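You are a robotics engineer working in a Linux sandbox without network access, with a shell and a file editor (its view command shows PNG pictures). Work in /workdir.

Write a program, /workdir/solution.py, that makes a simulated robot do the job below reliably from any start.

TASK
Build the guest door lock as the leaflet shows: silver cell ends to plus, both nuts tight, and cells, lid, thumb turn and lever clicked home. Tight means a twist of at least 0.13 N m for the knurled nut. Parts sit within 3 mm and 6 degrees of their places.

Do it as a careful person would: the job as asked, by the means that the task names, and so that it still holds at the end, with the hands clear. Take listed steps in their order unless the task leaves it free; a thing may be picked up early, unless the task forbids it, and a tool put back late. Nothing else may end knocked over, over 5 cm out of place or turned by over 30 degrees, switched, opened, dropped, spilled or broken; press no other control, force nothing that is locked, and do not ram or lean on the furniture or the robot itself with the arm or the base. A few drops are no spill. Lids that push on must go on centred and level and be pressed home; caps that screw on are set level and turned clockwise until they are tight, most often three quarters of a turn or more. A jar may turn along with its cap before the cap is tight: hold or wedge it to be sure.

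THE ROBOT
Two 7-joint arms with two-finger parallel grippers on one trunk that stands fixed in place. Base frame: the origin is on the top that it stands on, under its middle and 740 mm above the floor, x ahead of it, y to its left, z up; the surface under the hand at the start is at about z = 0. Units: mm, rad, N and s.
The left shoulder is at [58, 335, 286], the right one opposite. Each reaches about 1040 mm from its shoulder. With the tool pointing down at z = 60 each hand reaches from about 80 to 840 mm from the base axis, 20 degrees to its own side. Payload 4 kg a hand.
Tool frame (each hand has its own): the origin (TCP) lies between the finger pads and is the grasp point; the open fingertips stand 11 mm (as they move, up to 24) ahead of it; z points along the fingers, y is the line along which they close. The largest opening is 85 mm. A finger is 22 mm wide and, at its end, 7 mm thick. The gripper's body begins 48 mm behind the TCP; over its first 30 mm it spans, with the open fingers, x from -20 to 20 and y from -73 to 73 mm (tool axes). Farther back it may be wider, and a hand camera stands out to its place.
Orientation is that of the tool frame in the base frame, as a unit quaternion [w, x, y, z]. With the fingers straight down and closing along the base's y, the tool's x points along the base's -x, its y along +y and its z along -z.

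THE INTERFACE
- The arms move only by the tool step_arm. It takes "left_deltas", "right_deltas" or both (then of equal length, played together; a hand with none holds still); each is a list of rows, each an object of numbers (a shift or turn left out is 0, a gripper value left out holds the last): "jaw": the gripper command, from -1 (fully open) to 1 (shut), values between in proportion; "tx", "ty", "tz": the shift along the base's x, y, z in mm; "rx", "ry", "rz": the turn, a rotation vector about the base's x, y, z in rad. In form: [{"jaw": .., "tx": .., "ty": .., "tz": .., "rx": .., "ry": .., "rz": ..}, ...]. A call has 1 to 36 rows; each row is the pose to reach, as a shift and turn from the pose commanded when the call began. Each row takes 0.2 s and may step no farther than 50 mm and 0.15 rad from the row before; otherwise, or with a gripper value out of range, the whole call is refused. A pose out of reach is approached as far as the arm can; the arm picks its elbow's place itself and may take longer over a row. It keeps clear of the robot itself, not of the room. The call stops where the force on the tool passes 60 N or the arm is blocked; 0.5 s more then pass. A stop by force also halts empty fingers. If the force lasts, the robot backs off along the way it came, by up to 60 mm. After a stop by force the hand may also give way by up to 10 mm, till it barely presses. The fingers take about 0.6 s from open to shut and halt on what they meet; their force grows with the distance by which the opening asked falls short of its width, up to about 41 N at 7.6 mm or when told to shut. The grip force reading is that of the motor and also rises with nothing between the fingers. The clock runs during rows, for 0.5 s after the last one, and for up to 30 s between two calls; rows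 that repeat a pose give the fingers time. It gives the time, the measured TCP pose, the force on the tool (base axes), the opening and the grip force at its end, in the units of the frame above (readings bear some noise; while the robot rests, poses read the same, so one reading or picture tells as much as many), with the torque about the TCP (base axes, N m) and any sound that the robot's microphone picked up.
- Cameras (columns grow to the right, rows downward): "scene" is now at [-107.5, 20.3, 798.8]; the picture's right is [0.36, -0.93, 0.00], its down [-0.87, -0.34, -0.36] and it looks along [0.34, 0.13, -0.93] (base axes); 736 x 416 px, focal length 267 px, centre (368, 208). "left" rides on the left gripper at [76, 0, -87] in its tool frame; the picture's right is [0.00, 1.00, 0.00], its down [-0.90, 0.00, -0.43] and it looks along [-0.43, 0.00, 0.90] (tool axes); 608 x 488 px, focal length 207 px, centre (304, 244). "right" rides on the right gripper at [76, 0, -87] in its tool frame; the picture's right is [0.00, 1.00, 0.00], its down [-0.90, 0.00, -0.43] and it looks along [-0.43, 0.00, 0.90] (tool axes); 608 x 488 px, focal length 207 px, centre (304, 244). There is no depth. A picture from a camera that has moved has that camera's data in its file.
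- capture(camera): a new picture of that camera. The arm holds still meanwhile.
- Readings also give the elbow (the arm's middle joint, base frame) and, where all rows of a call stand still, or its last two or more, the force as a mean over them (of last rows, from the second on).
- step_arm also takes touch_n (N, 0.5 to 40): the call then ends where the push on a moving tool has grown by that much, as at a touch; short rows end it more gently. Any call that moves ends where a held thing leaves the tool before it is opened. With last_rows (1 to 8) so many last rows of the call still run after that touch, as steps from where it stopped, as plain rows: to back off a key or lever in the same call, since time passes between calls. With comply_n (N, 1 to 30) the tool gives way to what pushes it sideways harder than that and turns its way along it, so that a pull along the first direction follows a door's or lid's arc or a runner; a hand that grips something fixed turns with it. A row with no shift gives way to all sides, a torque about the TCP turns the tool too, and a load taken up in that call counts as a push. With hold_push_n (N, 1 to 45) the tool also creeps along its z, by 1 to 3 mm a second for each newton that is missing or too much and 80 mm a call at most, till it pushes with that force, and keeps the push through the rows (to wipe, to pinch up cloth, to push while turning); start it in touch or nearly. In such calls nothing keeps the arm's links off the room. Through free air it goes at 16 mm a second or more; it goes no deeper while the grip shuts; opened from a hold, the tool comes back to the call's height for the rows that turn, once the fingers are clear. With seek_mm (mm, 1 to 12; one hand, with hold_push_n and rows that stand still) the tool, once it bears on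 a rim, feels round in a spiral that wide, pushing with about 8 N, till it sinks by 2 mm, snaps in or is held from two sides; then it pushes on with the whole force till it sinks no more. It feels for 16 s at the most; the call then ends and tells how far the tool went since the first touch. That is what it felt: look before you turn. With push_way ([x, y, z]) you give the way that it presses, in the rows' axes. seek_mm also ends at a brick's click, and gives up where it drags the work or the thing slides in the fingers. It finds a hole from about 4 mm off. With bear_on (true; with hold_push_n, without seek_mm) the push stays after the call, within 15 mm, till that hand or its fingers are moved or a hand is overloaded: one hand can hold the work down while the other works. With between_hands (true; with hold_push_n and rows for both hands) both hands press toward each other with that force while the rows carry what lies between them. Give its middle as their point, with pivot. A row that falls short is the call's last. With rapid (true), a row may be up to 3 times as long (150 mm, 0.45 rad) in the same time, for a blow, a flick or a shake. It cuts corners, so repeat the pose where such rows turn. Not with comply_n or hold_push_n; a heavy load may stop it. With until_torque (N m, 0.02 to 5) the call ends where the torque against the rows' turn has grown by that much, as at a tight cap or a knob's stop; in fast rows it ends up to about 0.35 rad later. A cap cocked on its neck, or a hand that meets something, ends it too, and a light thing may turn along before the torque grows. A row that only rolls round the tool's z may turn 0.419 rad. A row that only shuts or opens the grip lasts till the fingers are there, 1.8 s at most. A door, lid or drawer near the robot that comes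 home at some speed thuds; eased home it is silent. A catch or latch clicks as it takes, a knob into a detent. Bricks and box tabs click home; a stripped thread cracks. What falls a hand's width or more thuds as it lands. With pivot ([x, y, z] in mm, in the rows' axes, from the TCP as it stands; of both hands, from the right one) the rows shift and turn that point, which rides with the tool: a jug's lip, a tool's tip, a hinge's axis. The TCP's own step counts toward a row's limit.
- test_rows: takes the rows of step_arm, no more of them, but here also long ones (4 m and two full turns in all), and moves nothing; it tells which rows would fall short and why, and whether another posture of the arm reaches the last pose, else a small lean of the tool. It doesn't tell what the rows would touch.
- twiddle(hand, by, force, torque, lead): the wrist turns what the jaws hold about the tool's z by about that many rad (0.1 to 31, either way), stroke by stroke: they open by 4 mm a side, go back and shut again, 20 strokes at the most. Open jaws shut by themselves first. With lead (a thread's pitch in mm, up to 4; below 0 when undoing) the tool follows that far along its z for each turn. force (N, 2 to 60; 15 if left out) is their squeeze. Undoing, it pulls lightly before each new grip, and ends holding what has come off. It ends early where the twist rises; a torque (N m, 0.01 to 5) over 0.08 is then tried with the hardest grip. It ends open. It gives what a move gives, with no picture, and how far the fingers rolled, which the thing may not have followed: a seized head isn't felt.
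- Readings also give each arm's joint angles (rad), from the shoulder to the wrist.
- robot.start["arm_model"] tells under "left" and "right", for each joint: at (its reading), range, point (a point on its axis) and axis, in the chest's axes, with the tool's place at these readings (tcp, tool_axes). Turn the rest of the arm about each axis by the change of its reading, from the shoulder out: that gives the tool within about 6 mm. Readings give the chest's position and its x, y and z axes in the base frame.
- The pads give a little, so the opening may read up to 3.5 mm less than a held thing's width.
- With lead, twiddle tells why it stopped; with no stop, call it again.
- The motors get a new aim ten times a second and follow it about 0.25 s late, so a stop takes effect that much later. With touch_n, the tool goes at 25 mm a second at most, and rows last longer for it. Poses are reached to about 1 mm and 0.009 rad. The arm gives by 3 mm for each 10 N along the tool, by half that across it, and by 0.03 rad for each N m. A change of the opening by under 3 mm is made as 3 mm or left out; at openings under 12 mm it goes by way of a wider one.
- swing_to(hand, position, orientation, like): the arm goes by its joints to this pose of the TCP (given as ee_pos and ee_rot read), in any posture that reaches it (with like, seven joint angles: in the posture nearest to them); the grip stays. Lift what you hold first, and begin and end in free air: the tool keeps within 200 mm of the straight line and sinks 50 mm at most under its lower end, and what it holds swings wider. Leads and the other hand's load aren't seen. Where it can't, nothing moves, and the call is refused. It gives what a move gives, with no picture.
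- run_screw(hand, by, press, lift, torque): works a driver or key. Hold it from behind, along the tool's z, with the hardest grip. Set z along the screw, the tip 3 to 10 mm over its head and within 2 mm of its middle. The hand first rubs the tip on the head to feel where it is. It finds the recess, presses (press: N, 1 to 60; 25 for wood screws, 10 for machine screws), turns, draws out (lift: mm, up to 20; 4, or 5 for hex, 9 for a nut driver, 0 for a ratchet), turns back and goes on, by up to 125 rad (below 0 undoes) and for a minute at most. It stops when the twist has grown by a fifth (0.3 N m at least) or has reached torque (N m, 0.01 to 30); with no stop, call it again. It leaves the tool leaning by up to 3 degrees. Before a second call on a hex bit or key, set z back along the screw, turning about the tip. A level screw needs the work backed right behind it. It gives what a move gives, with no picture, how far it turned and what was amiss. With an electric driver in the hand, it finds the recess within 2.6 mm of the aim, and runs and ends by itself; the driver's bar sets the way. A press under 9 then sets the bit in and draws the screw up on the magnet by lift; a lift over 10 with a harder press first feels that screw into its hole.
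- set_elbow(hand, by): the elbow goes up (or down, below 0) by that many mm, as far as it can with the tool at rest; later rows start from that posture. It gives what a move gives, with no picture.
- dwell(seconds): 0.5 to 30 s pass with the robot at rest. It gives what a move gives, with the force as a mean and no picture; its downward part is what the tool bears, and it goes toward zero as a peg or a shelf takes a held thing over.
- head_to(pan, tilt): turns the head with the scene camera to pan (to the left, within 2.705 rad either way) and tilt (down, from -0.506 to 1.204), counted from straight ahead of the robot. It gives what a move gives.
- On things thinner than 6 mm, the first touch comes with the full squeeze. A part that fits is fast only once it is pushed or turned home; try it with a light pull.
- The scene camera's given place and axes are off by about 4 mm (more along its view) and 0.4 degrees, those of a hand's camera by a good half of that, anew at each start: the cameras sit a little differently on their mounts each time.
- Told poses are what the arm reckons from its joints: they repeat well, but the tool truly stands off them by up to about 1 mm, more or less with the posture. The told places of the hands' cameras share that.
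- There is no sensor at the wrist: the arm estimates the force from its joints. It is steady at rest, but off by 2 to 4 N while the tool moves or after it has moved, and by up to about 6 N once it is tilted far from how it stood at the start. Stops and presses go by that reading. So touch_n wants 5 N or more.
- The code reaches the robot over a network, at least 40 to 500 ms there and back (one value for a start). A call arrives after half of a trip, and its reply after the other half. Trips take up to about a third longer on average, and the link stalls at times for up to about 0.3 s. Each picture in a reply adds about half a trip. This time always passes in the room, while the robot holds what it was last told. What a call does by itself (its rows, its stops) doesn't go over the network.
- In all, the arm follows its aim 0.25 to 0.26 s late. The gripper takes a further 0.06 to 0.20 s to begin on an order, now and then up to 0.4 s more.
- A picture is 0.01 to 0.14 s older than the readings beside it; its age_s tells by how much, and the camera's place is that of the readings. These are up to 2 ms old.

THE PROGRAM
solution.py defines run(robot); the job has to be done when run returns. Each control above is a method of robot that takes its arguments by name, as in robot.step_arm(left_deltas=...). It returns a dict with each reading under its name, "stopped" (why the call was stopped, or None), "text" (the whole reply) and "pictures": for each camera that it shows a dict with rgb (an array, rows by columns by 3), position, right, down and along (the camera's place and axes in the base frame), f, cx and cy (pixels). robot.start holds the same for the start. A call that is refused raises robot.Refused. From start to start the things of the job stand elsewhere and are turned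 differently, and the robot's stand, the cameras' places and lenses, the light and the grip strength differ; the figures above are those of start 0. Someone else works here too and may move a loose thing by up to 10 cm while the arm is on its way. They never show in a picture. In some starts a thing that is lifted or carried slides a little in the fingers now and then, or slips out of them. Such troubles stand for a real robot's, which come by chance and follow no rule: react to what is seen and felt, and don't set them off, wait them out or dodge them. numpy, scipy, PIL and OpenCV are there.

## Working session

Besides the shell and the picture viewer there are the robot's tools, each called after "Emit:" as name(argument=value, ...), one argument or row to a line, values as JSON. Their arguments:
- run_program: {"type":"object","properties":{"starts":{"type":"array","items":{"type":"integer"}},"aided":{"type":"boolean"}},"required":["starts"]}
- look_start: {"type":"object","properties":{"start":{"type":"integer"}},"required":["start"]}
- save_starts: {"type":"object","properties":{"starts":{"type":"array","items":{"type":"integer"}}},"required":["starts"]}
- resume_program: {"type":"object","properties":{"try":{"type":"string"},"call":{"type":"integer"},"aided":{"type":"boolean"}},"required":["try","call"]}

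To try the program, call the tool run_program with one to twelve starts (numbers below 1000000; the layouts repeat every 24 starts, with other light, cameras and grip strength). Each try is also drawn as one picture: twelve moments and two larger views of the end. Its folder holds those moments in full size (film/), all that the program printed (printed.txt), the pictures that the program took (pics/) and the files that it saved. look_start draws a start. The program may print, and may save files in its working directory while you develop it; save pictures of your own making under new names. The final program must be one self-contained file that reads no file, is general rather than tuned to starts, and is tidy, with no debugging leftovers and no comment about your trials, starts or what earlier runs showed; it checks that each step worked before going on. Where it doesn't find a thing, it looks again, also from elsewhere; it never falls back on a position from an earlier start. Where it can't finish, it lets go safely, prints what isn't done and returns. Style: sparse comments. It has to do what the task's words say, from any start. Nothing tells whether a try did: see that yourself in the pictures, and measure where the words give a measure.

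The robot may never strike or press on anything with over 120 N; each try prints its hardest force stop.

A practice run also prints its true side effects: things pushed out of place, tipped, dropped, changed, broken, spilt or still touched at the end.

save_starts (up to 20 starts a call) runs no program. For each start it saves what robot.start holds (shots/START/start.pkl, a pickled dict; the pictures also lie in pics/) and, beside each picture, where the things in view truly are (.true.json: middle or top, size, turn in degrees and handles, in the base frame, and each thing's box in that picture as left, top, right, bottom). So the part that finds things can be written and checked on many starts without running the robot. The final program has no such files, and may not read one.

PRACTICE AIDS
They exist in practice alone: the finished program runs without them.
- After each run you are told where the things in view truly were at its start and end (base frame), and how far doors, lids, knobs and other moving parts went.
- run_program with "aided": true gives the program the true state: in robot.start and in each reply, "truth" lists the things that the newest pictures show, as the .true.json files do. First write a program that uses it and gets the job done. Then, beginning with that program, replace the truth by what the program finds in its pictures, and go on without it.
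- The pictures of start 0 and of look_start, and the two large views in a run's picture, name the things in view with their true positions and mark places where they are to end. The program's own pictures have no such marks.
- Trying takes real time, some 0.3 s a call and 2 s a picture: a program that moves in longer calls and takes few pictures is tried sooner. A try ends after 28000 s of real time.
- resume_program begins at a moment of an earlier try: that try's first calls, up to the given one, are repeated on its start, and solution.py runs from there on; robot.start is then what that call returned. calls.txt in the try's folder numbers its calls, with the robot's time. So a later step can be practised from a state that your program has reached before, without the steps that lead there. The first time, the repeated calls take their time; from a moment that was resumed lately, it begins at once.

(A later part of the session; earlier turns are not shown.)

View /workdir/runs/020_start79/film.png

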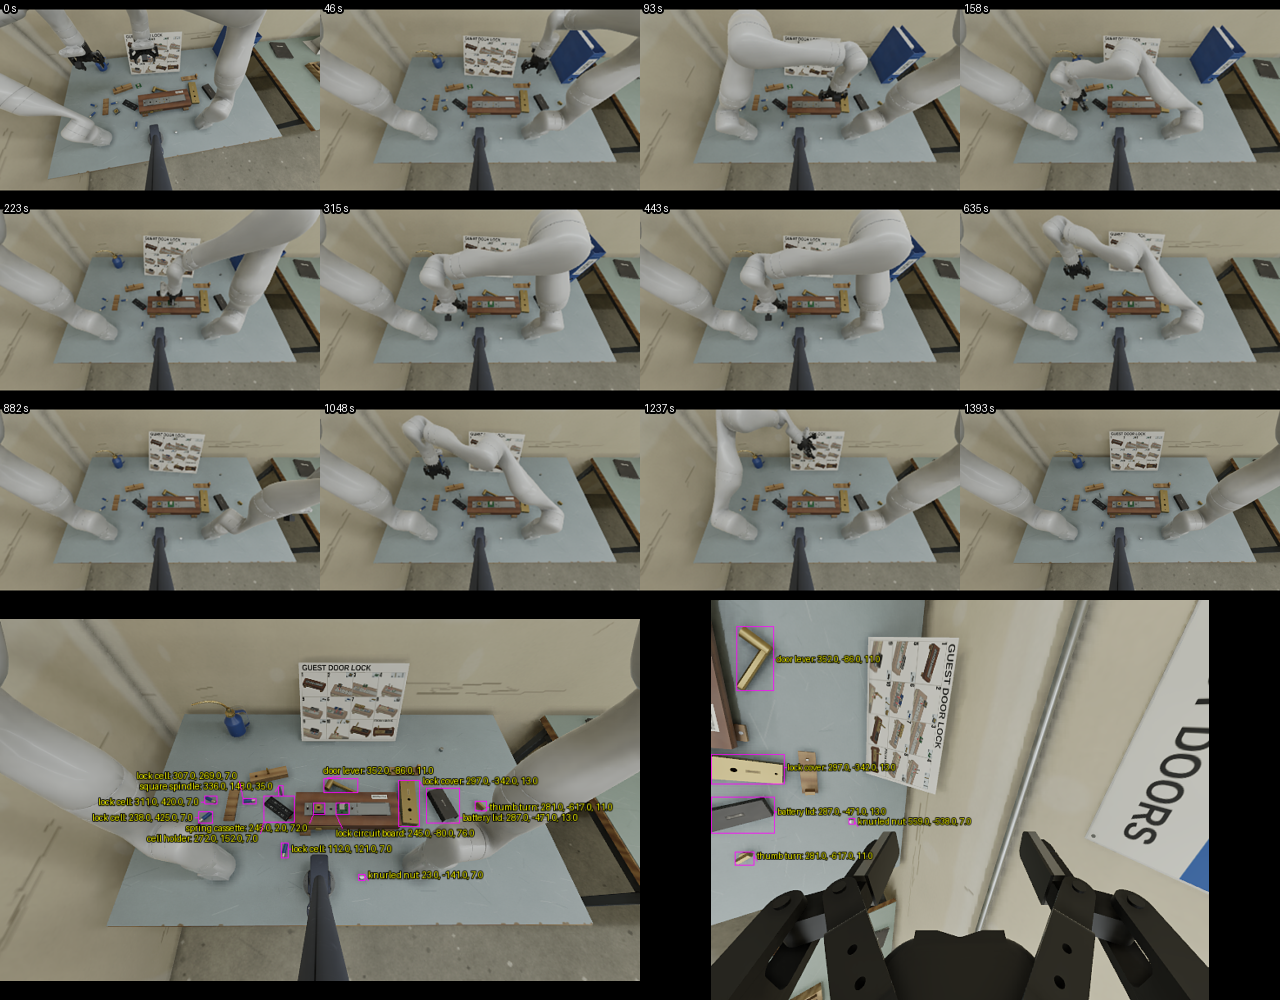

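```bash
cd /workdir; grep -n -E "^##|blocked|heard|REFUSED" runs/020_start79/trace.txt | sed -n '18,90p' | cut -c1-260; cat dev/lib.py; cat dev/det.py; cat dev/p
```

```text
124:## spindle: it slipped out
125:## look near spindle [315.44 117.05 105.82]
134:## look all over spindle
161:## look near spindle [406.64 251.69  39.92]
169:## spindle: there is no way to take it
170:## look near spindle [318.09 126.77   4.01]
179:## look all over spindle
206:## look near spindle [406.64 251.69  39.92]
214:## look near spindle [ 446.61 -834.22    4.  ]
216:190 t483.8 swing r  p[480.2, -811.8, 209.4] F[0.0, 1.4, -2.0] w85.1 g0.0 ey-579.2 heard: thud, thud
223:## look near spindle [431.38 154.8   39.92]
232:## look all over spindle
270:## look near spindle [ 583.12 -211.41    3.99]
279:## look near spindle [406.64 251.69  39.92]
287:## look near spindle [431.38 154.8   39.92]
296:## look all over spindle
326:## look near spindle [406.64 251.69  39.92]
335:## look near spindle [431.38 154.8   39.92]
344:## look near spindle [ 420.28 -838.94    4.  ]
353:## plan spindle direct right 25.5 lean 0.79 0.79 22 [ 333.51 -850.98   26.54] [244.72  23.77 111.61] TRUE[-30.2 999.1  31. ] yaw-83.0 tilt0 z[0.0, 70.0]
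357:##   confirm spindle 0.66 [0.59 0.46 0.39] [ 0.   -1.74  0.98  0.  ] [0.95, 0.8] TRUE[ -29.2 1000.1   31. ] yaw-83.0 tilt0 z[0.0, 70.0]
358:## plan spindle direct right 37.3 lean 0.79 0.79 22 [ 264.81 -927.77   26.54] [244.72  23.77 111.61] TRUE[  38.5 1075.8   31. ] yaw-83.0 tilt0 z[0.0, 70.0]
364:##   confirm spindle -0.22 [0.35 0.13 0.69] [-0.   -9.42 -7.02  0.  ] [0.68, 0.16] TRUE[  31.5 1084.5   31. ] yaw-83.0 tilt0 z[0.0, 70.0]
365:## spindle: it is not where it was
366:## look near spindle [ 304.52 -936.5     4.  ]
376:## plan spindle direct right 41.1 lean 0.79 0.79 22 [  186.82 -1042.4     26.54] [267.27   1.22 111.61] TRUE[ 177.6 1206.6   31. ] yaw-83.0 tilt0 z[0.0, 70.0]
382:##   confirm spindle -0.23 [0.22 0.15 0.59] [0.   4.15 4.04 0.  ] [0.56, 0.0] TRUE[ 169.  1215.2   31. ] yaw-83.0 tilt0 z[0.0, 70.0]
383:## spindle: it is not where it was
384:## look near spindle [  167.04 -1067.22     4.  ]
385:## look all over spindle
412:## look near spindle [406.64 251.69  39.92]
420:## spindle: there is no way to take it
421:## look near spindle [318.75 126.87   4.  ]
430:## look all over spindle
457:## look near spindle [406.64 251.69  39.92]
465:## look near spindle [431.38 154.8   39.92]
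474:## look near spindle [ 406.96 -839.2     4.  ]
483:## look all over spindle
521:## look near spindle [ 583.8  -202.42    3.94]
530:## plan spindle direct left 10.8 lean 0.79 0.79 22 [ 593.8  -105.21   26.53] [244.73 -21.32 111.61] TRUE[-255.3  285.8   31. ] yaw-83.0 tilt0 z[0.0, 70.0]
535:## gone spindle [ 591.28 -137.8     3.99]
536:## plan spindle direct left 9.9 lean 0.79 0.79 22 [ 628.46 -161.63   26.54] [244.73 -21.32 111.61] TRUE[-286.6  341.8   31. ] yaw-83.0 tilt0 z[0.0, 70.0]
539:481 t1241.7 step_ l  p[630.0, -169.7, 129.7] F[0.1, 1.2, 4.4] w85.1 g0.1 ey189.1 stops so far: 1 | stopped in row 6 (left hand): the arm was blocked (hand on something outside)
540:## spindle: stopped in row 6 (left hand): the arm was blocked (hand on something outside); the commanded pose is now the measured one
541:## plan spindle direct left 10.9 lean 0.79 0.79 22 [ 628.46 -161.63   26.54] [244.73 -21.32 111.61] TRUE[-286.6  341.8   31. ] yaw-83.0 tilt0 z[0.0, 70.0]
544:484 t1258.7 step_ l  p[631.4, -169.5, 130.4] F[-0.6, 0.4, 4.7] w85.1 g0.0 ey183.9 stops so far: 2 | stopped in row 6 (left hand): the arm was blocked (hand on something outside)
545:## spindle: stopped in row 6 (left hand): the arm was blocked (hand on something outside); the commanded pose is now the measured one
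546:## plan spindle direct right 13.7 lean 0.79 0.79 22 [ 616.79 -225.96   26.54] [244.72  23.77 111.61] TRUE[-286.6  341.8   31. ] yaw-83.0 tilt0 z[0.0, 70.0]
552:##   confirm spindle -0.38 [0.07 0.37 0.82] [ 0.01 -2.59  2.51 -0.  ] [0.85, 0.65] TRUE[-291.4  345.1   31. ] yaw-83.0 tilt0 z[0.0, 70.0]
553:## plan spindle direct right 10.5 lean 0.79 0.79 22 [ 611.19 -212.4    26.55] [267.27   1.22 111.61] TRUE[-275.3  393.1   31. ] yaw-83.0 tilt0 z[0.0, 70.0]
558:##   confirm spindle 0.45 [0.59 0.39 0.53] [-0.   -0.26  1.    0.  ] [0.46, 0.18] TRUE[-275.1  392.1   31. ] yaw-83.0 tilt0 z[0.0, 70.0]
559:## spindle: it is not where it was
560:## look near spindle [ 611.12 -244.1     4.  ]
569:## plan spindle direct right 10.2 lean 0.79 0.79 22 [ 610.89 -196.53   26.52] [244.72  23.77 111.61] TRUE[-274.8  311.8   31. ] yaw-83.0 tilt0 z[0.0, 70.0]
574:##   confirm spindle 0.48 [0.64 0.37 0.53] [-0.   -0.36 -0.25  0.  ] [0.59, 0.25] TRUE[-275.   311.6   31. ] yaw-83.0 tilt0 z[0.0, 70.0]
575:## spindle: it is not where it was
576:## look near spindle [ 611.02 -163.59    3.98]
585:## plan spindle direct left 0.9 lean 0.00 0.00 22 [406.64 251.69  79.62] [244.72   1.22 118.62] TRUE[ -70.6 -103.7   -4.9] yaw-83.0 tilt0 z[0.0, 70.0]
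591:##   confirm block 1.55 [0.85 0.71 0.01] [-0.48 -0.4   0.22  0.  ] [1.47] TRUE[0.5 0.1 0.9] yaw-75.0 tilt0 z[0.0, 26.0]
594:##   at [ 0.1  -0.3   0.55 -0.   -0.01 -0.  ]
596:##   width 0.0 8
598:## spindle: the fingers missed it
599:## look near spindle [406.98 251.29  40.15]
608:## spindle: there is no way to take it
609:## Stopped: the spindle could not be fitted. Not fitted: spindle, tailpiece, holder, cell, cell, cell, cell, cover, nut, nut, lid, thumb turn, lever
import glob, sys, pickle, json
sys.path.insert(0,'/workdir/dev')
for _f in sorted(glob.glob('/workdir/src/*.py')):
    exec(compile(open(_f).read(),_f,'exec'))
from show import mont, save
trace=print
SPY=SimpleNamespace(off=lambda p:'')
Lookout.log=[]
np.set_printoptions(precision=2,suppress=True,linewidth=170)
def quat(q,p):
    T=np.eye(4); T[:3,:3]=Rotation.from_quat([*q[1:],q[0]]).as_matrix(); T[:3,3]=p; return T
class FakeArm:
    def __init__(s): s.camera=SimpleNamespace(pose=MOUNT.copy()); s.opening=85.1
    mount=property(lambda s:s.camera.pose,lambda s,v:setattr(s.camera,'pose',v))
def overlay(view,things,others=None,X=None,r=None,out=500,gamma=1):
    if X is None: X=things[0].middle; r=r or things[0].shape.radius*1.15
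    uv,z=view.project(X); k=out/(2*r*view.f/z)
    M=np.array([[k,0,out/2-k*uv[0]],[0,k,out/2-k*uv[1]]])
    im=cv2.warpAffine((255*(view.rgb/255)**gamma).astype('u1'),M,(out,out),flags=cv2.INTER_CUBIC)
    for t in things:
        o=Outline(t,view,others if others is not None else things)
        if not len(o.points): continue
        p=view.project(apply(t.pose,o.points))[0]@M[:,:2].T+M[:,2]
        for q,w in zip(p,o.weight): cv2.circle(im,(int(q[0]*8),int(q[1]*8)),7,(255,0,255) if w>.3 else (0,255,255),-1,cv2.LINE_AA,3)
    return im
def metrology(thing,views,others=[],free=True,cam=False,fingers=0,sig=1.0,lock=(),reaches=(5,4,3,2,2,1.5,1.5,1.5,1.5),vs=(.3,.001),pose_sig=(50,50,1e-3,1e-5,1e-5,1)):
    """fit pose, solids' spans, camera mount and small per-view offsets"""
    sh=thing.shape; n=len(sh.solids); lo0,hi0=sh.lo.copy(),sh.hi.copy(); arm=views[0].arm
    base=[v.hand.pose.copy() for v in views]; pose0=thing.pose.copy()
    N=12+6*n+6*len(views)
    for it,reach in enumerate(reaches):
        sh=thing.shape; H=np.zeros((N,N)); g=np.zeros(N); rs=[]
        for vi,v in enumerate(views):
            o=Outline(thing,v,others)
            if len(o.points)<3: continue
            X,off,cl,gain=o.measure(reach); w=o.weight*cl*robust(off,reach)/.3**2
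            J=np.zeros((len(X),N)); J[:,:6]=jacobian(thing.pose,X,gain); J[:,6:12]=-jacobian(v.pose,X,gain)
            J[:,12+6*n+6*vi:18+6*n+6*vi]=-jacobian(v.hand.pose,X,gain)
            u=(o.points-sh.lo[o.solid])/(sh.hi-sh.lo)[o.solid]; gl=gain@thing.pose[:3,:3]
            for k in range(3):
                J[np.arange(len(X)),12+6*o.solid+k]=gl[:,k]*(1-u[:,k]); J[np.arange(len(X)),15+6*o.solid+k]=gl[:,k]*u[:,k]
            H+=J.T@(J*w[:,None]); g+=J.T@(w*off); rs.append(np.sqrt((w*off**2).sum()/w.sum()))
        s=sig if free and it>=2 else 1e-4
        S=np.r_[pose_sig,np.array([3,3,3,.006,.006,.006])*(1 if cam else 1e-5),np.full(6*n,s),np.tile(np.repeat(vs,3),len(views))]
        for i,k in lock: S[12+6*i+k]=1e-4
        x=np.r_[untwist(inv(pose0)@thing.pose),untwist(inv(MOUNT)@arm.mount)*cam,np.c_[sh.lo-lo0,sh.hi-hi0].ravel(),np.ravel([untwist(inv(b)@v.hand.pose) for b,v in zip(base,views)])]
        H+=np.diag(1/S**2); g-=x/S**2
        def tie(d):
            r=np.zeros(N)
            for k,c in d.items(): r[k]=c
            H[:]+=np.outer(r,r)*1e6
        for i,so in enumerate(sh.solids):
            b=12+6*i
            for k in range(3):
                if so.hi[k]-so.lo[k]<.1: tie({b+k:1,b+3+k:-1})
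            if so.axis is not None:
                u,v=(so.axis+1)%3,(so.axis+2)%3; tie({b+u:1,b+3+u:-1,b+v:-1,b+3+v:1})
        zs=[(12+6*i+2+3*e,(lo0,hi0)[e][i,2]) for i in range(n) for e in (0,1)]
        for (a,za),(b,zb) in itertools.combinations(zs,2):
            if abs(za-zb)<1e-6: tie({a:1,b:-1})
        if fingers:
            for v in views:
                o=Outline(v.hand,v,[]); X,off,cl,gain=o.measure(reach); w=o.weight*cl*robust(off,reach)/.3**2*fingers
                J=-jacobian(v.pose,X,gain); H[6:12,6:12]+=J.T@(J*w[:,None]); g[6:12]+=J.T@(w*off)
        d=np.linalg.solve(H,g)
        thing.pose=thing.pose@twist(d[:6]); arm.mount=arm.mount@twist(d[6:12])
        thing.shape=Shape([so._replace(lo=so.lo+d[12+6*i:15+6*i],hi=so.hi+d[15+6*i:18+6*i]) for i,so in enumerate(sh.solids)],sh.spacing)
        for vi,v in enumerate(views): v.hand.pose=v.hand.pose@twist(d[12+6*n+6*vi:18+6*n+6*vi])
    print(thing.kind,'pose',thing.pose[:3,3],np.degrees(rotvec(thing.pose)),'rms',np.array(rs))
    if cam: print('mount',untwist(inv(MOUNT)@arm.mount)*[1,1,1,1e3,1e3,1e3])
    if free:
        for so in thing.shape.solids:
            if so.trust: print('  %-6s'%so.stuff,'c',(so.lo+so.hi)[:2]/2,'half',(so.hi-so.lo)[:2]/2,'z',np.r_[so.lo[2],so.hi[2]])
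    return np.array([untwist(inv(b)@v.hand.pose)*[1,1,1,1e3,1e3,1e3] for b,v in zip(base,views)])
def load5():
    L=pickle.load(open('/workdir/runs/005_start0/log.pkl','rb')); arms={'left':FakeArm(),'right':FakeArm()}; V=[]
    for l in L:
        a=arms[l['h']]; a.tool=quat(l['rot'],l['pos']); V.append(View(l['pic'],a))
    return V,arms
from show import grid
def orth(v,T,z,w,h,k,gamma=1):
    X,Y=np.meshgrid((np.arange(int(w*k))+.5)/k-w/2,h/2-(np.arange(int(h*k))+.5)/k)
    uv=v.project(apply(T,np.stack([X,Y,X*0+z],-1)))[0].astype('f4')
    return grid((255*(cv2.remap(v.rgb,uv[...,0],uv[...,1],cv2.INTER_CUBIC).clip(0,255)/255)**gamma).astype('u1'),w,h,k,5 if w<90 else 10)
def deg(x,y,a,z=0): return flat(x,y,z,radians(a))
def stack(rows):
    rows=[np.hstack([cv2.copyMakeBorder(i,0,max(j.shape[0] for j in r)-i.shape[0],0,4,0) for i in r]) for r in rows]
    w=max(r.shape[1] for r in rows); return np.vstack([cv2.copyMakeBorder(r,0,4,0,w-r.shape[1],0) for r in rows])
def load(run):
    D=pickle.load(open(f'/workdir/runs/{run}/log.pkl','rb')); arms={'left':FakeArm(),'right':FakeArm()}; V=[]
    for l in D['log']:
        h=l['h']; a=arms.get(h)
        if a: a.tool=quat(l['last'][h+'_ee_rot'],l['last'][h+'_ee_pos']); a.opening=l['last'][h+'_opening']; a.side=h
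        v=View(l['pic'],a); v.tag=l['tag']; v.truth=l['truth']; v.h=h; v.n=l['n']; V.append(v)
    return V,arms,D
def u8(v): return v.rgb.clip(0,255).astype('u1')
from lib import *
import io,contextlib,os
DOORS={0:(295,50),1:(295,-50),2:(295,-350),3:(295,-50),4:(245,0),5:(245,-200),6:(295,-250),7:(245,-100),8:(245,-300),9:(295,-150),10:(295,-350),11:(295,-250)}
exec(open('/workdir/dev/aid.py').read().split('def _find_door')[0])
def views_of(b,L):
    V=[]
    for l in L:
        a=[a for a in b.arms if a.side==l['h']]; b.reading=l['last']
        v=View(l['pic'],b,a[0] if a else None); v.truth=l['truth']; v.tag=l['tag']; V.append(v)
    return V
def surveyed(run):
    D=pickle.load(open(f'/workdir/runs/{run}/log.pkl','rb')); b=Job(SimpleNamespace(start=D['start'])); s=int(run.split('start')[1])%24
    L=D['log'][:1]+[l for l in D['log'][:18] if l['h']!='scene'][:16]; V=views_of(b,L); b.scene=V[0]; V=V[1:]
    c=f'/workdir/runs/{run}/cal.pkl'
    if os.path.exists(c):
        d,cams,hands=pickle.load(open(c,'rb')); b.door=Thing('door',d)
        for a,p in zip(b.arms,cams): a.camera.pose=p
        for v,p in zip(V,hands): v.hand.pose=p
    else:
        b.door=Thing('door',deg(*DOORS[s],-90)); b.calibrate(V)
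        pickle.dump((b.door.pose,[a.camera.pose for a in b.arms],[v.hand.pose for v in V]),open(c,'wb'))
    seen=[]
    for l in L[::-1]:
        for t in l['truth'] or []:
            if not any(u['name']==t['name'] and (t['name'] not in('lock cell','knurled nut') or norm(np.subtract(u['centre'],t['centre']))<10) for u in seen): seen.append(t)
    b.truth=seen
    return b,V
def true_things(run,b,V):
    c=f'/workdir/runs/{run}/true.pkl'
    if os.path.exists(c): return sum([[Thing('rest',p)] if k=='cell rest' else [Thing('rest',p@turn(z=pi/2)),Thing('prop',p@turn(z=pi/2)@STANDS['prop'][1])] if k=='lever rest' else [Thing(k,p)] for k,p in pickle.load(open(c,'rb'))],[])
    T=[th for th in (from_truth(t,V) for t in b.truth if t['name']!='leaflet') if th]
    for t in T:
        if t.kind=='lever rest': t.pose=t.pose@turn(z=0)
        vs=sorted(V,key=lambda v:norm(v.pose[:3,3]-t.middle))[:5]
        k=.15 if t.kind=='lever' else .002
        fit([t],vs,T+[b.door],[play(t,shift(*t.middle),(1,1,.3 if k<.1 else 3),(k,k,.02))])
    pickle.dump([(t.kind,t.pose) for t in T],open(c,'wb')); return T
PAL=np.array([[200,230,255],[160,40,20],[230,140,60],[230,220,0],[0,200,0],[0,60,255],[255,0,0],[120,120,120],[-40,-40,-40],[-80,-80,-80],[100,100,100]],float)
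def lookim(C): return cv2.resize(np.uint8((C.looks@PAL).clip(0,255).reshape(*C.size[::-1],3)),tuple(C.view.size),interpolation=0)
def crop(view,im,X,r,out=240):
    uv,z=view.project(X); k=out/(2*r*view.f/z)
    return cv2.warpAffine(im,np.array([[k,0,out/2-k*uv[0]],[0,k,out/2-k*uv[1]]]),(out,out),flags=cv2.INTER_LINEAR)
def peek(s,kinds,n=3,found=False):
    run=f'016_start{s}' if s<48 else f'017_start{s}'; b,V=surveyed(run); T=true_things(run,b,V); C=b.canvases(V); R=[]
    F=[Thing(k,p) for k,p in pickle.load(open(f'/tmp/found_{s}.pkl','rb'))]
    for kind in kinds:
        kind,i=(kind,0) if isinstance(kind,str) else kind
        t=[u for u in T if u.kind==kind][i]; row=[]; r=t.shape.radius*1.3+20
        for c in best_of(t,C)[:n]: row+=[overlay(c.view,[u for u in F if u.kind==kind] if found else [],F,t.middle,r,240),crop(c.view,lookim(c),t.middle,r)]
        R.append(row)
    return R
def run_of(s): return s if '_' in str(s) else f'016_start{s}' if int(s)<48 else f'017_start{s}'
ALLS=[*range(24,36),48,49,50,51,52,53,54,56,57,58,59]
#!/bin/bash
# run a snippet from stdin with lib loaded
cd /workdir/dev; { echo "from lib import *"; cat; } > /workdir/dev/_snip$$.py; python3 _snip$$.py; rm _snip$$.py
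```

```bash
cd /workdir; ls runs | tr '\n' ' ' | cut -c1-1500; echo; for f in runs/*/trace.txt; do grep -B1 -H -E "left the tool" $f | sed -e 's/runs.//; s/.trace.txt//' | cut -c1-170; done
```

```text
002_start1 003_start0 004_start0 005_start0 006_start0 007_start10 007_start4 008_start8 009_start0 010_start0 011_start9 012_start9 013_start9 014_start9 015_start9 016_start24 016_start25 016_start26 016_start27 016_start28 016_start29 016_start30 016_start31 016_start32 016_start33 016_start34 016_start35 017_start48 017_start49 017_start50 017_start51 017_start52 017_start53 017_start54 017_start55 017_start56 017_start57 017_start58 017_start59 020_start72 020_start73 020_start74 020_start75 020_start76 020_start77 020_start78 020_start79 020_start80 020_start81 020_start82 020_start83 

009_start0-63 t158.8 step_ l  p[413.5, 304.6, 209.9] F[0.5, -0.3, -2.8] w40.0 g40.9 ey327.1 
009_start0:64 t161.8 swing l  p[329.3, 178.5, 210.9] F[1.0, 0.4, -1.2] w0.0 g30.7 ey308.0 stopped (left hand): the held thing left the tool; the commanded pose is now the
010_start0-8 t173.3 step_ l  p[413.2, 305.5, 209.9] F[1.7, 0.4, -2.2] w40.0 g40.3 ey327.0 
010_start0:9 t176.2 swing l  p[332.4, 181.4, 211.3] F[1.4, -0.6, -0.6] w0.0 g31.2 ey306.9 heard: thud | stopped (left hand): the held thing left the tool; the commanded p
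010_start0:## TROUBLE stopped (left hand): the held thing left the tool; the commanded pose is now the measured one
011_start9-##   width 13.6 14
011_start9:155 t342.9 step_ r  p[387.5, 74.4, 96.8] F[0.3, 0.0, 0.4] w0.0 g32.7 ey-124.0 stopped in row 11 (right hand): the held thing left the tool; the commanded pose 
020_start74-460 t1352.1 step_ l  p[290.7, -51.0, 50.2] F[0.2, -0.5, 0.9] w25.8 g28.9 ey112.9 
020_start74:461 t1356.2 step_ l  p[292.9, -240.8, 175.5] F[0.1, -0.5, 0.0] w0.0 g23.6 ey38.7 stopped in row 18 (left hand): the held thing left the tool
020_start77-469 t1438.8 step_ r  p[244.4, -216.3, 119.2] F[2.7, 1.2, -19.6] w16.6 g28.8 ey19.1 stops so far: 1
020_start77:470 t1440.0 step_ r  p[244.6, -215.5, 135.5] F[-1.0, 2.9, -1.0] w0.0 g23.6 ey11.0 stops so far: 1 | stopped in row 2 (right hand): the held thing left the too
020_start79-105 t252.5 step_ r  p[406.8, 251.9, 80.8] F[-0.2, 1.1, -1.2] w7.9 g25.8 ey-12.0 
020_start79:106 t256.0 step_ r  p[315.2, 117.0, 146.7] F[0.4, 1.5, -2.4] w0.0 g21.0 ey-117.9 stopped in row 15 (right hand): the held thing left the tool
020_start80-178 t416.0 step_ l  p[440.9, 123.6, 27.1] F[2.2, 1.0, 0.0] w13.7 g33.8 ey145.9 
020_start80:179 t417.9 step_ l  p[443.9, 115.8, 68.1] F[2.1, 1.1, -0.3] w0.0 g24.7 ey167.1 stopped in row 5 (left hand): the held thing left the tool
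--
020_start80-373 t1050.1 step_ l {'touch_n': 20} p[235.1, -362.3, 181.8] F[-0.6, -0.2, -0.8] w13.7 g33.8 ey53.2 
020_start80:374 t1053.9 step_ l  p[368.8, -196.7, 80.9] F[0.7, -0.3, -0.8] w0.0 g23.9 ey69.8 stopped in row 15 (left hand): the held thing left the tool
020_start82-245 t538.4 step_ r  p[93.0, 88.6, 28.4] F[0.0, 1.0, 2.9] w13.6 g33.9 ey-67.0 
020_start82:246 t543.2 step_ r  p[356.0, -114.2, 90.6] F[-1.5, 1.5, 0.2] w0.0 g27.1 ey-233.0 stopped in row 21 (right hand): the held thing left the tool
--
020_start82-371 t966.9 step_ r  p[283.1, -650.8, 26.5] F[-0.9, 0.5, 3.4] w17.7 g33.7 ey-538.9 
020_start82:372 t968.5 step_ r  p[288.6, -639.5, 66.8] F[-0.5, -0.7, 0.8] w0.0 g27.0 ey-505.1 stopped in row 5 (right hand): the held thing left the tool
```

```bash
cd /workdir; for s in 80 82 83; do echo == $s; n=$(grep -n "left the tool" runs/020_start$s/trace.txt | head -1 | cut -d: -f1); tail -n +$((n-8)) runs/020_start$s/trace.txt | grep -E "^##|capture|left the|heard" | head -26 | cut -c1-220; done
```

```text
== 80
175 capture left #37
##   confirm cell 1.45 [0.9  0.61 0.06] [ 1.15  0.21 -0.03  0.  ] [1.43] TRUE[-0.1  0.8  0.8] yaw47.0 tilt0 z[0.0, 14.0]
##   at [ 0.04 -0.43  0.64 -0.   -0.    0.  ]
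179 t417.9 step_ l  p[443.9, 115.8, 68.1] F[2.1, 1.1, -0.3] w0.0 g24.7 ey167.1 stopped in row 5 (left hand): the held thing left the tool
## cell: it slipped out
## plan cell direct left 4.3 lean 0.26 0.26 28 [343.98 236.61  28.55] [ 255.81 -360.33  102.7 ] TRUE[-0.8  1.8  0. ] yaw153.0 tilt0 z[0.0, 14.0]
183 capture left #38
##   confirm cell 1.27 [0.87 0.48 0.08] [-0.61 -0.1  -0.05 -0.  ] [1.25] TRUE[-1.4  2.   0.1] yaw153.0 tilt0 z[0.0, 14.0]
##   at [ 0.45 -0.1  -0.02  0.    0.   -0.  ]
190 capture left #39
##   in hand [ 0.05  0.45  0.03 -0.04  0.14  0.02] [0.65, 0.59] TRUE[ 0.2 -2.3 -0.1] yaw-90.0 tilt0 z[93.0, 107.0]
##   cell [ 0.07 -0.49  9.38]
199 capture left #40
201 capture left #41
##   seated [ 1.92  0.16  8.19 -0.03  2.05  0.21] support 0.71 TRUE[ 0.2 -2.9  8.7] yaw-90.0 tilt1 z[75.0, 89.0]
206 t485.4 step_ l {'touch_n': 30} p[256.8, -374.9, 108.8] F[0.7, 1.6, 0.8] w0.0 g23.7 ey-6.9 heard: snap | stopped in row 16 (left hand): TOUCH
##   click 30 2.1 ['heard: snap']
210 capture left #42
212 capture left #43
##   seated [ 4.8   0.82  2.47 -0.01 -1.17  0.59] support 0.65 TRUE[ 1.2 -5.9  3.7] yaw-90.0 tilt2 z[69.0, 84.0]
## plan cell detour left 9.3 lean 0.00 0.00 28 [  70.59 -160.5    28.68] [187.5  -22.5   28.97] TRUE[-0.6  0.5 -0.1] yaw101.0 tilt0 z[0.0, 14.0]
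216 capture left #44
##   confirm cell 1.24 [0.88 0.57 0.21] [-1.5   1.01 -0.02  0.01] [1.25] TRUE[ 0.1  2.2 -0.1] yaw101.0 tilt0 z[0.0, 14.0]
##   at [-0.93  0.63  0.56  0.    0.   -0.  ]
## plan cell direct left 6.1 lean 0.26 0.26 28 [187.5  -24.62  30.72] [ 233.81 -363.96  104.46] TRUE[ 0.5  2.5 -0.4] yaw90.0 tilt0 z[0.0, 14.0]
227 capture left #45
== 82
242 capture right #51
##   confirm cell 1.38 [0.87 0.59 0.09] [-0.26  0.61 -0.01  0.02] [1.38] TRUE[ 1.4 -0.2  0.4] yaw20.0 tilt0 z[0.0, 14.0]
##   at [-0.42 -0.66 -0.18  0.01  0.    0.  ]
246 t543.2 step_ r  p[356.0, -114.2, 90.6] F[-1.5, 1.5, 0.2] w0.0 g27.1 ey-233.0 stopped in row 21 (right hand): the held thing left the tool
## cell: it slipped out
## plan cell direct right 3.6 lean 0.00 0.00 28 [ 388.48 -121.96   28.22] [ 306.11 -460.26  103.1 ] TRUE[ 0.9 -1.2  0.4] yaw-62.0 tilt0 z[0.0, 14.0]
250 capture right #52
##   confirm cell 1.44 [0.92 0.55 0.04] [-0.12  0.2  -0.03  0.  ] [1.48, 1.42] TRUE[ 0.8 -1.4  0.4] yaw-62.0 tilt0 z[0.0, 14.0]
##   at [-0.51  0.62 -0.51  0.01 -0.   -0.  ]
257 capture right #53
##   in hand [ 0.02  0.14 -1.   -0.01 -0.31 -0.05] [0.68, 0.64] TRUE[ 0.4 -0.4 -0.2] yaw-90.0 tilt0 z[92.0, 107.0]
##   cell [ 0.46 -0.08  8.82]
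266 capture right #54
268 capture right #55
##   seated [-0.9   0.76  7.41  0.05  1.07 -0.37] support 0.77 TRUE[ 0.9 -0.7  7.3] yaw-91.0 tilt1 z[75.0, 88.0]
273 t591.1 step_ r {'touch_n': 30} p[307.1, -469.9, 106.2] F[-1.5, 0.0, 5.7] w0.0 g23.9 ey-388.9 heard: snap | stopped in row 10 (right hand): TOUCH
##   click 30 1.1 ['heard: snap']
277 capture right #56
279 capture right #57
##   seated [-0.87  0.85  2.1   0.03  1.74 -0.28] support 0.78 TRUE[ 0.9 -0.7  2.3] yaw-91.0 tilt2 z[69.0, 83.0]
## look near cell [ 356.58 -114.01   68.82]
283 capture right #58
287 capture right #59
## plan cell direct right 2.9 lean 0.00 0.00 28 [335.46 -82.85  28.44] [ 284.11 -470.26  103.1 ] TRUE[1.5 0.8 0.2] yaw21.0 tilt8 z[-1.0, 15.0]
291 capture right #60
##   confirm cell 1.5 [0.92 0.63 0.05] [-0.07  0.12 -0.04  0.  ] [1.51] TRUE[1.7 0.8 0.2] yaw21.0 tilt8 z[-1.0, 15.0]
== 83tail: invalid number of lines: ‘+-8’
```

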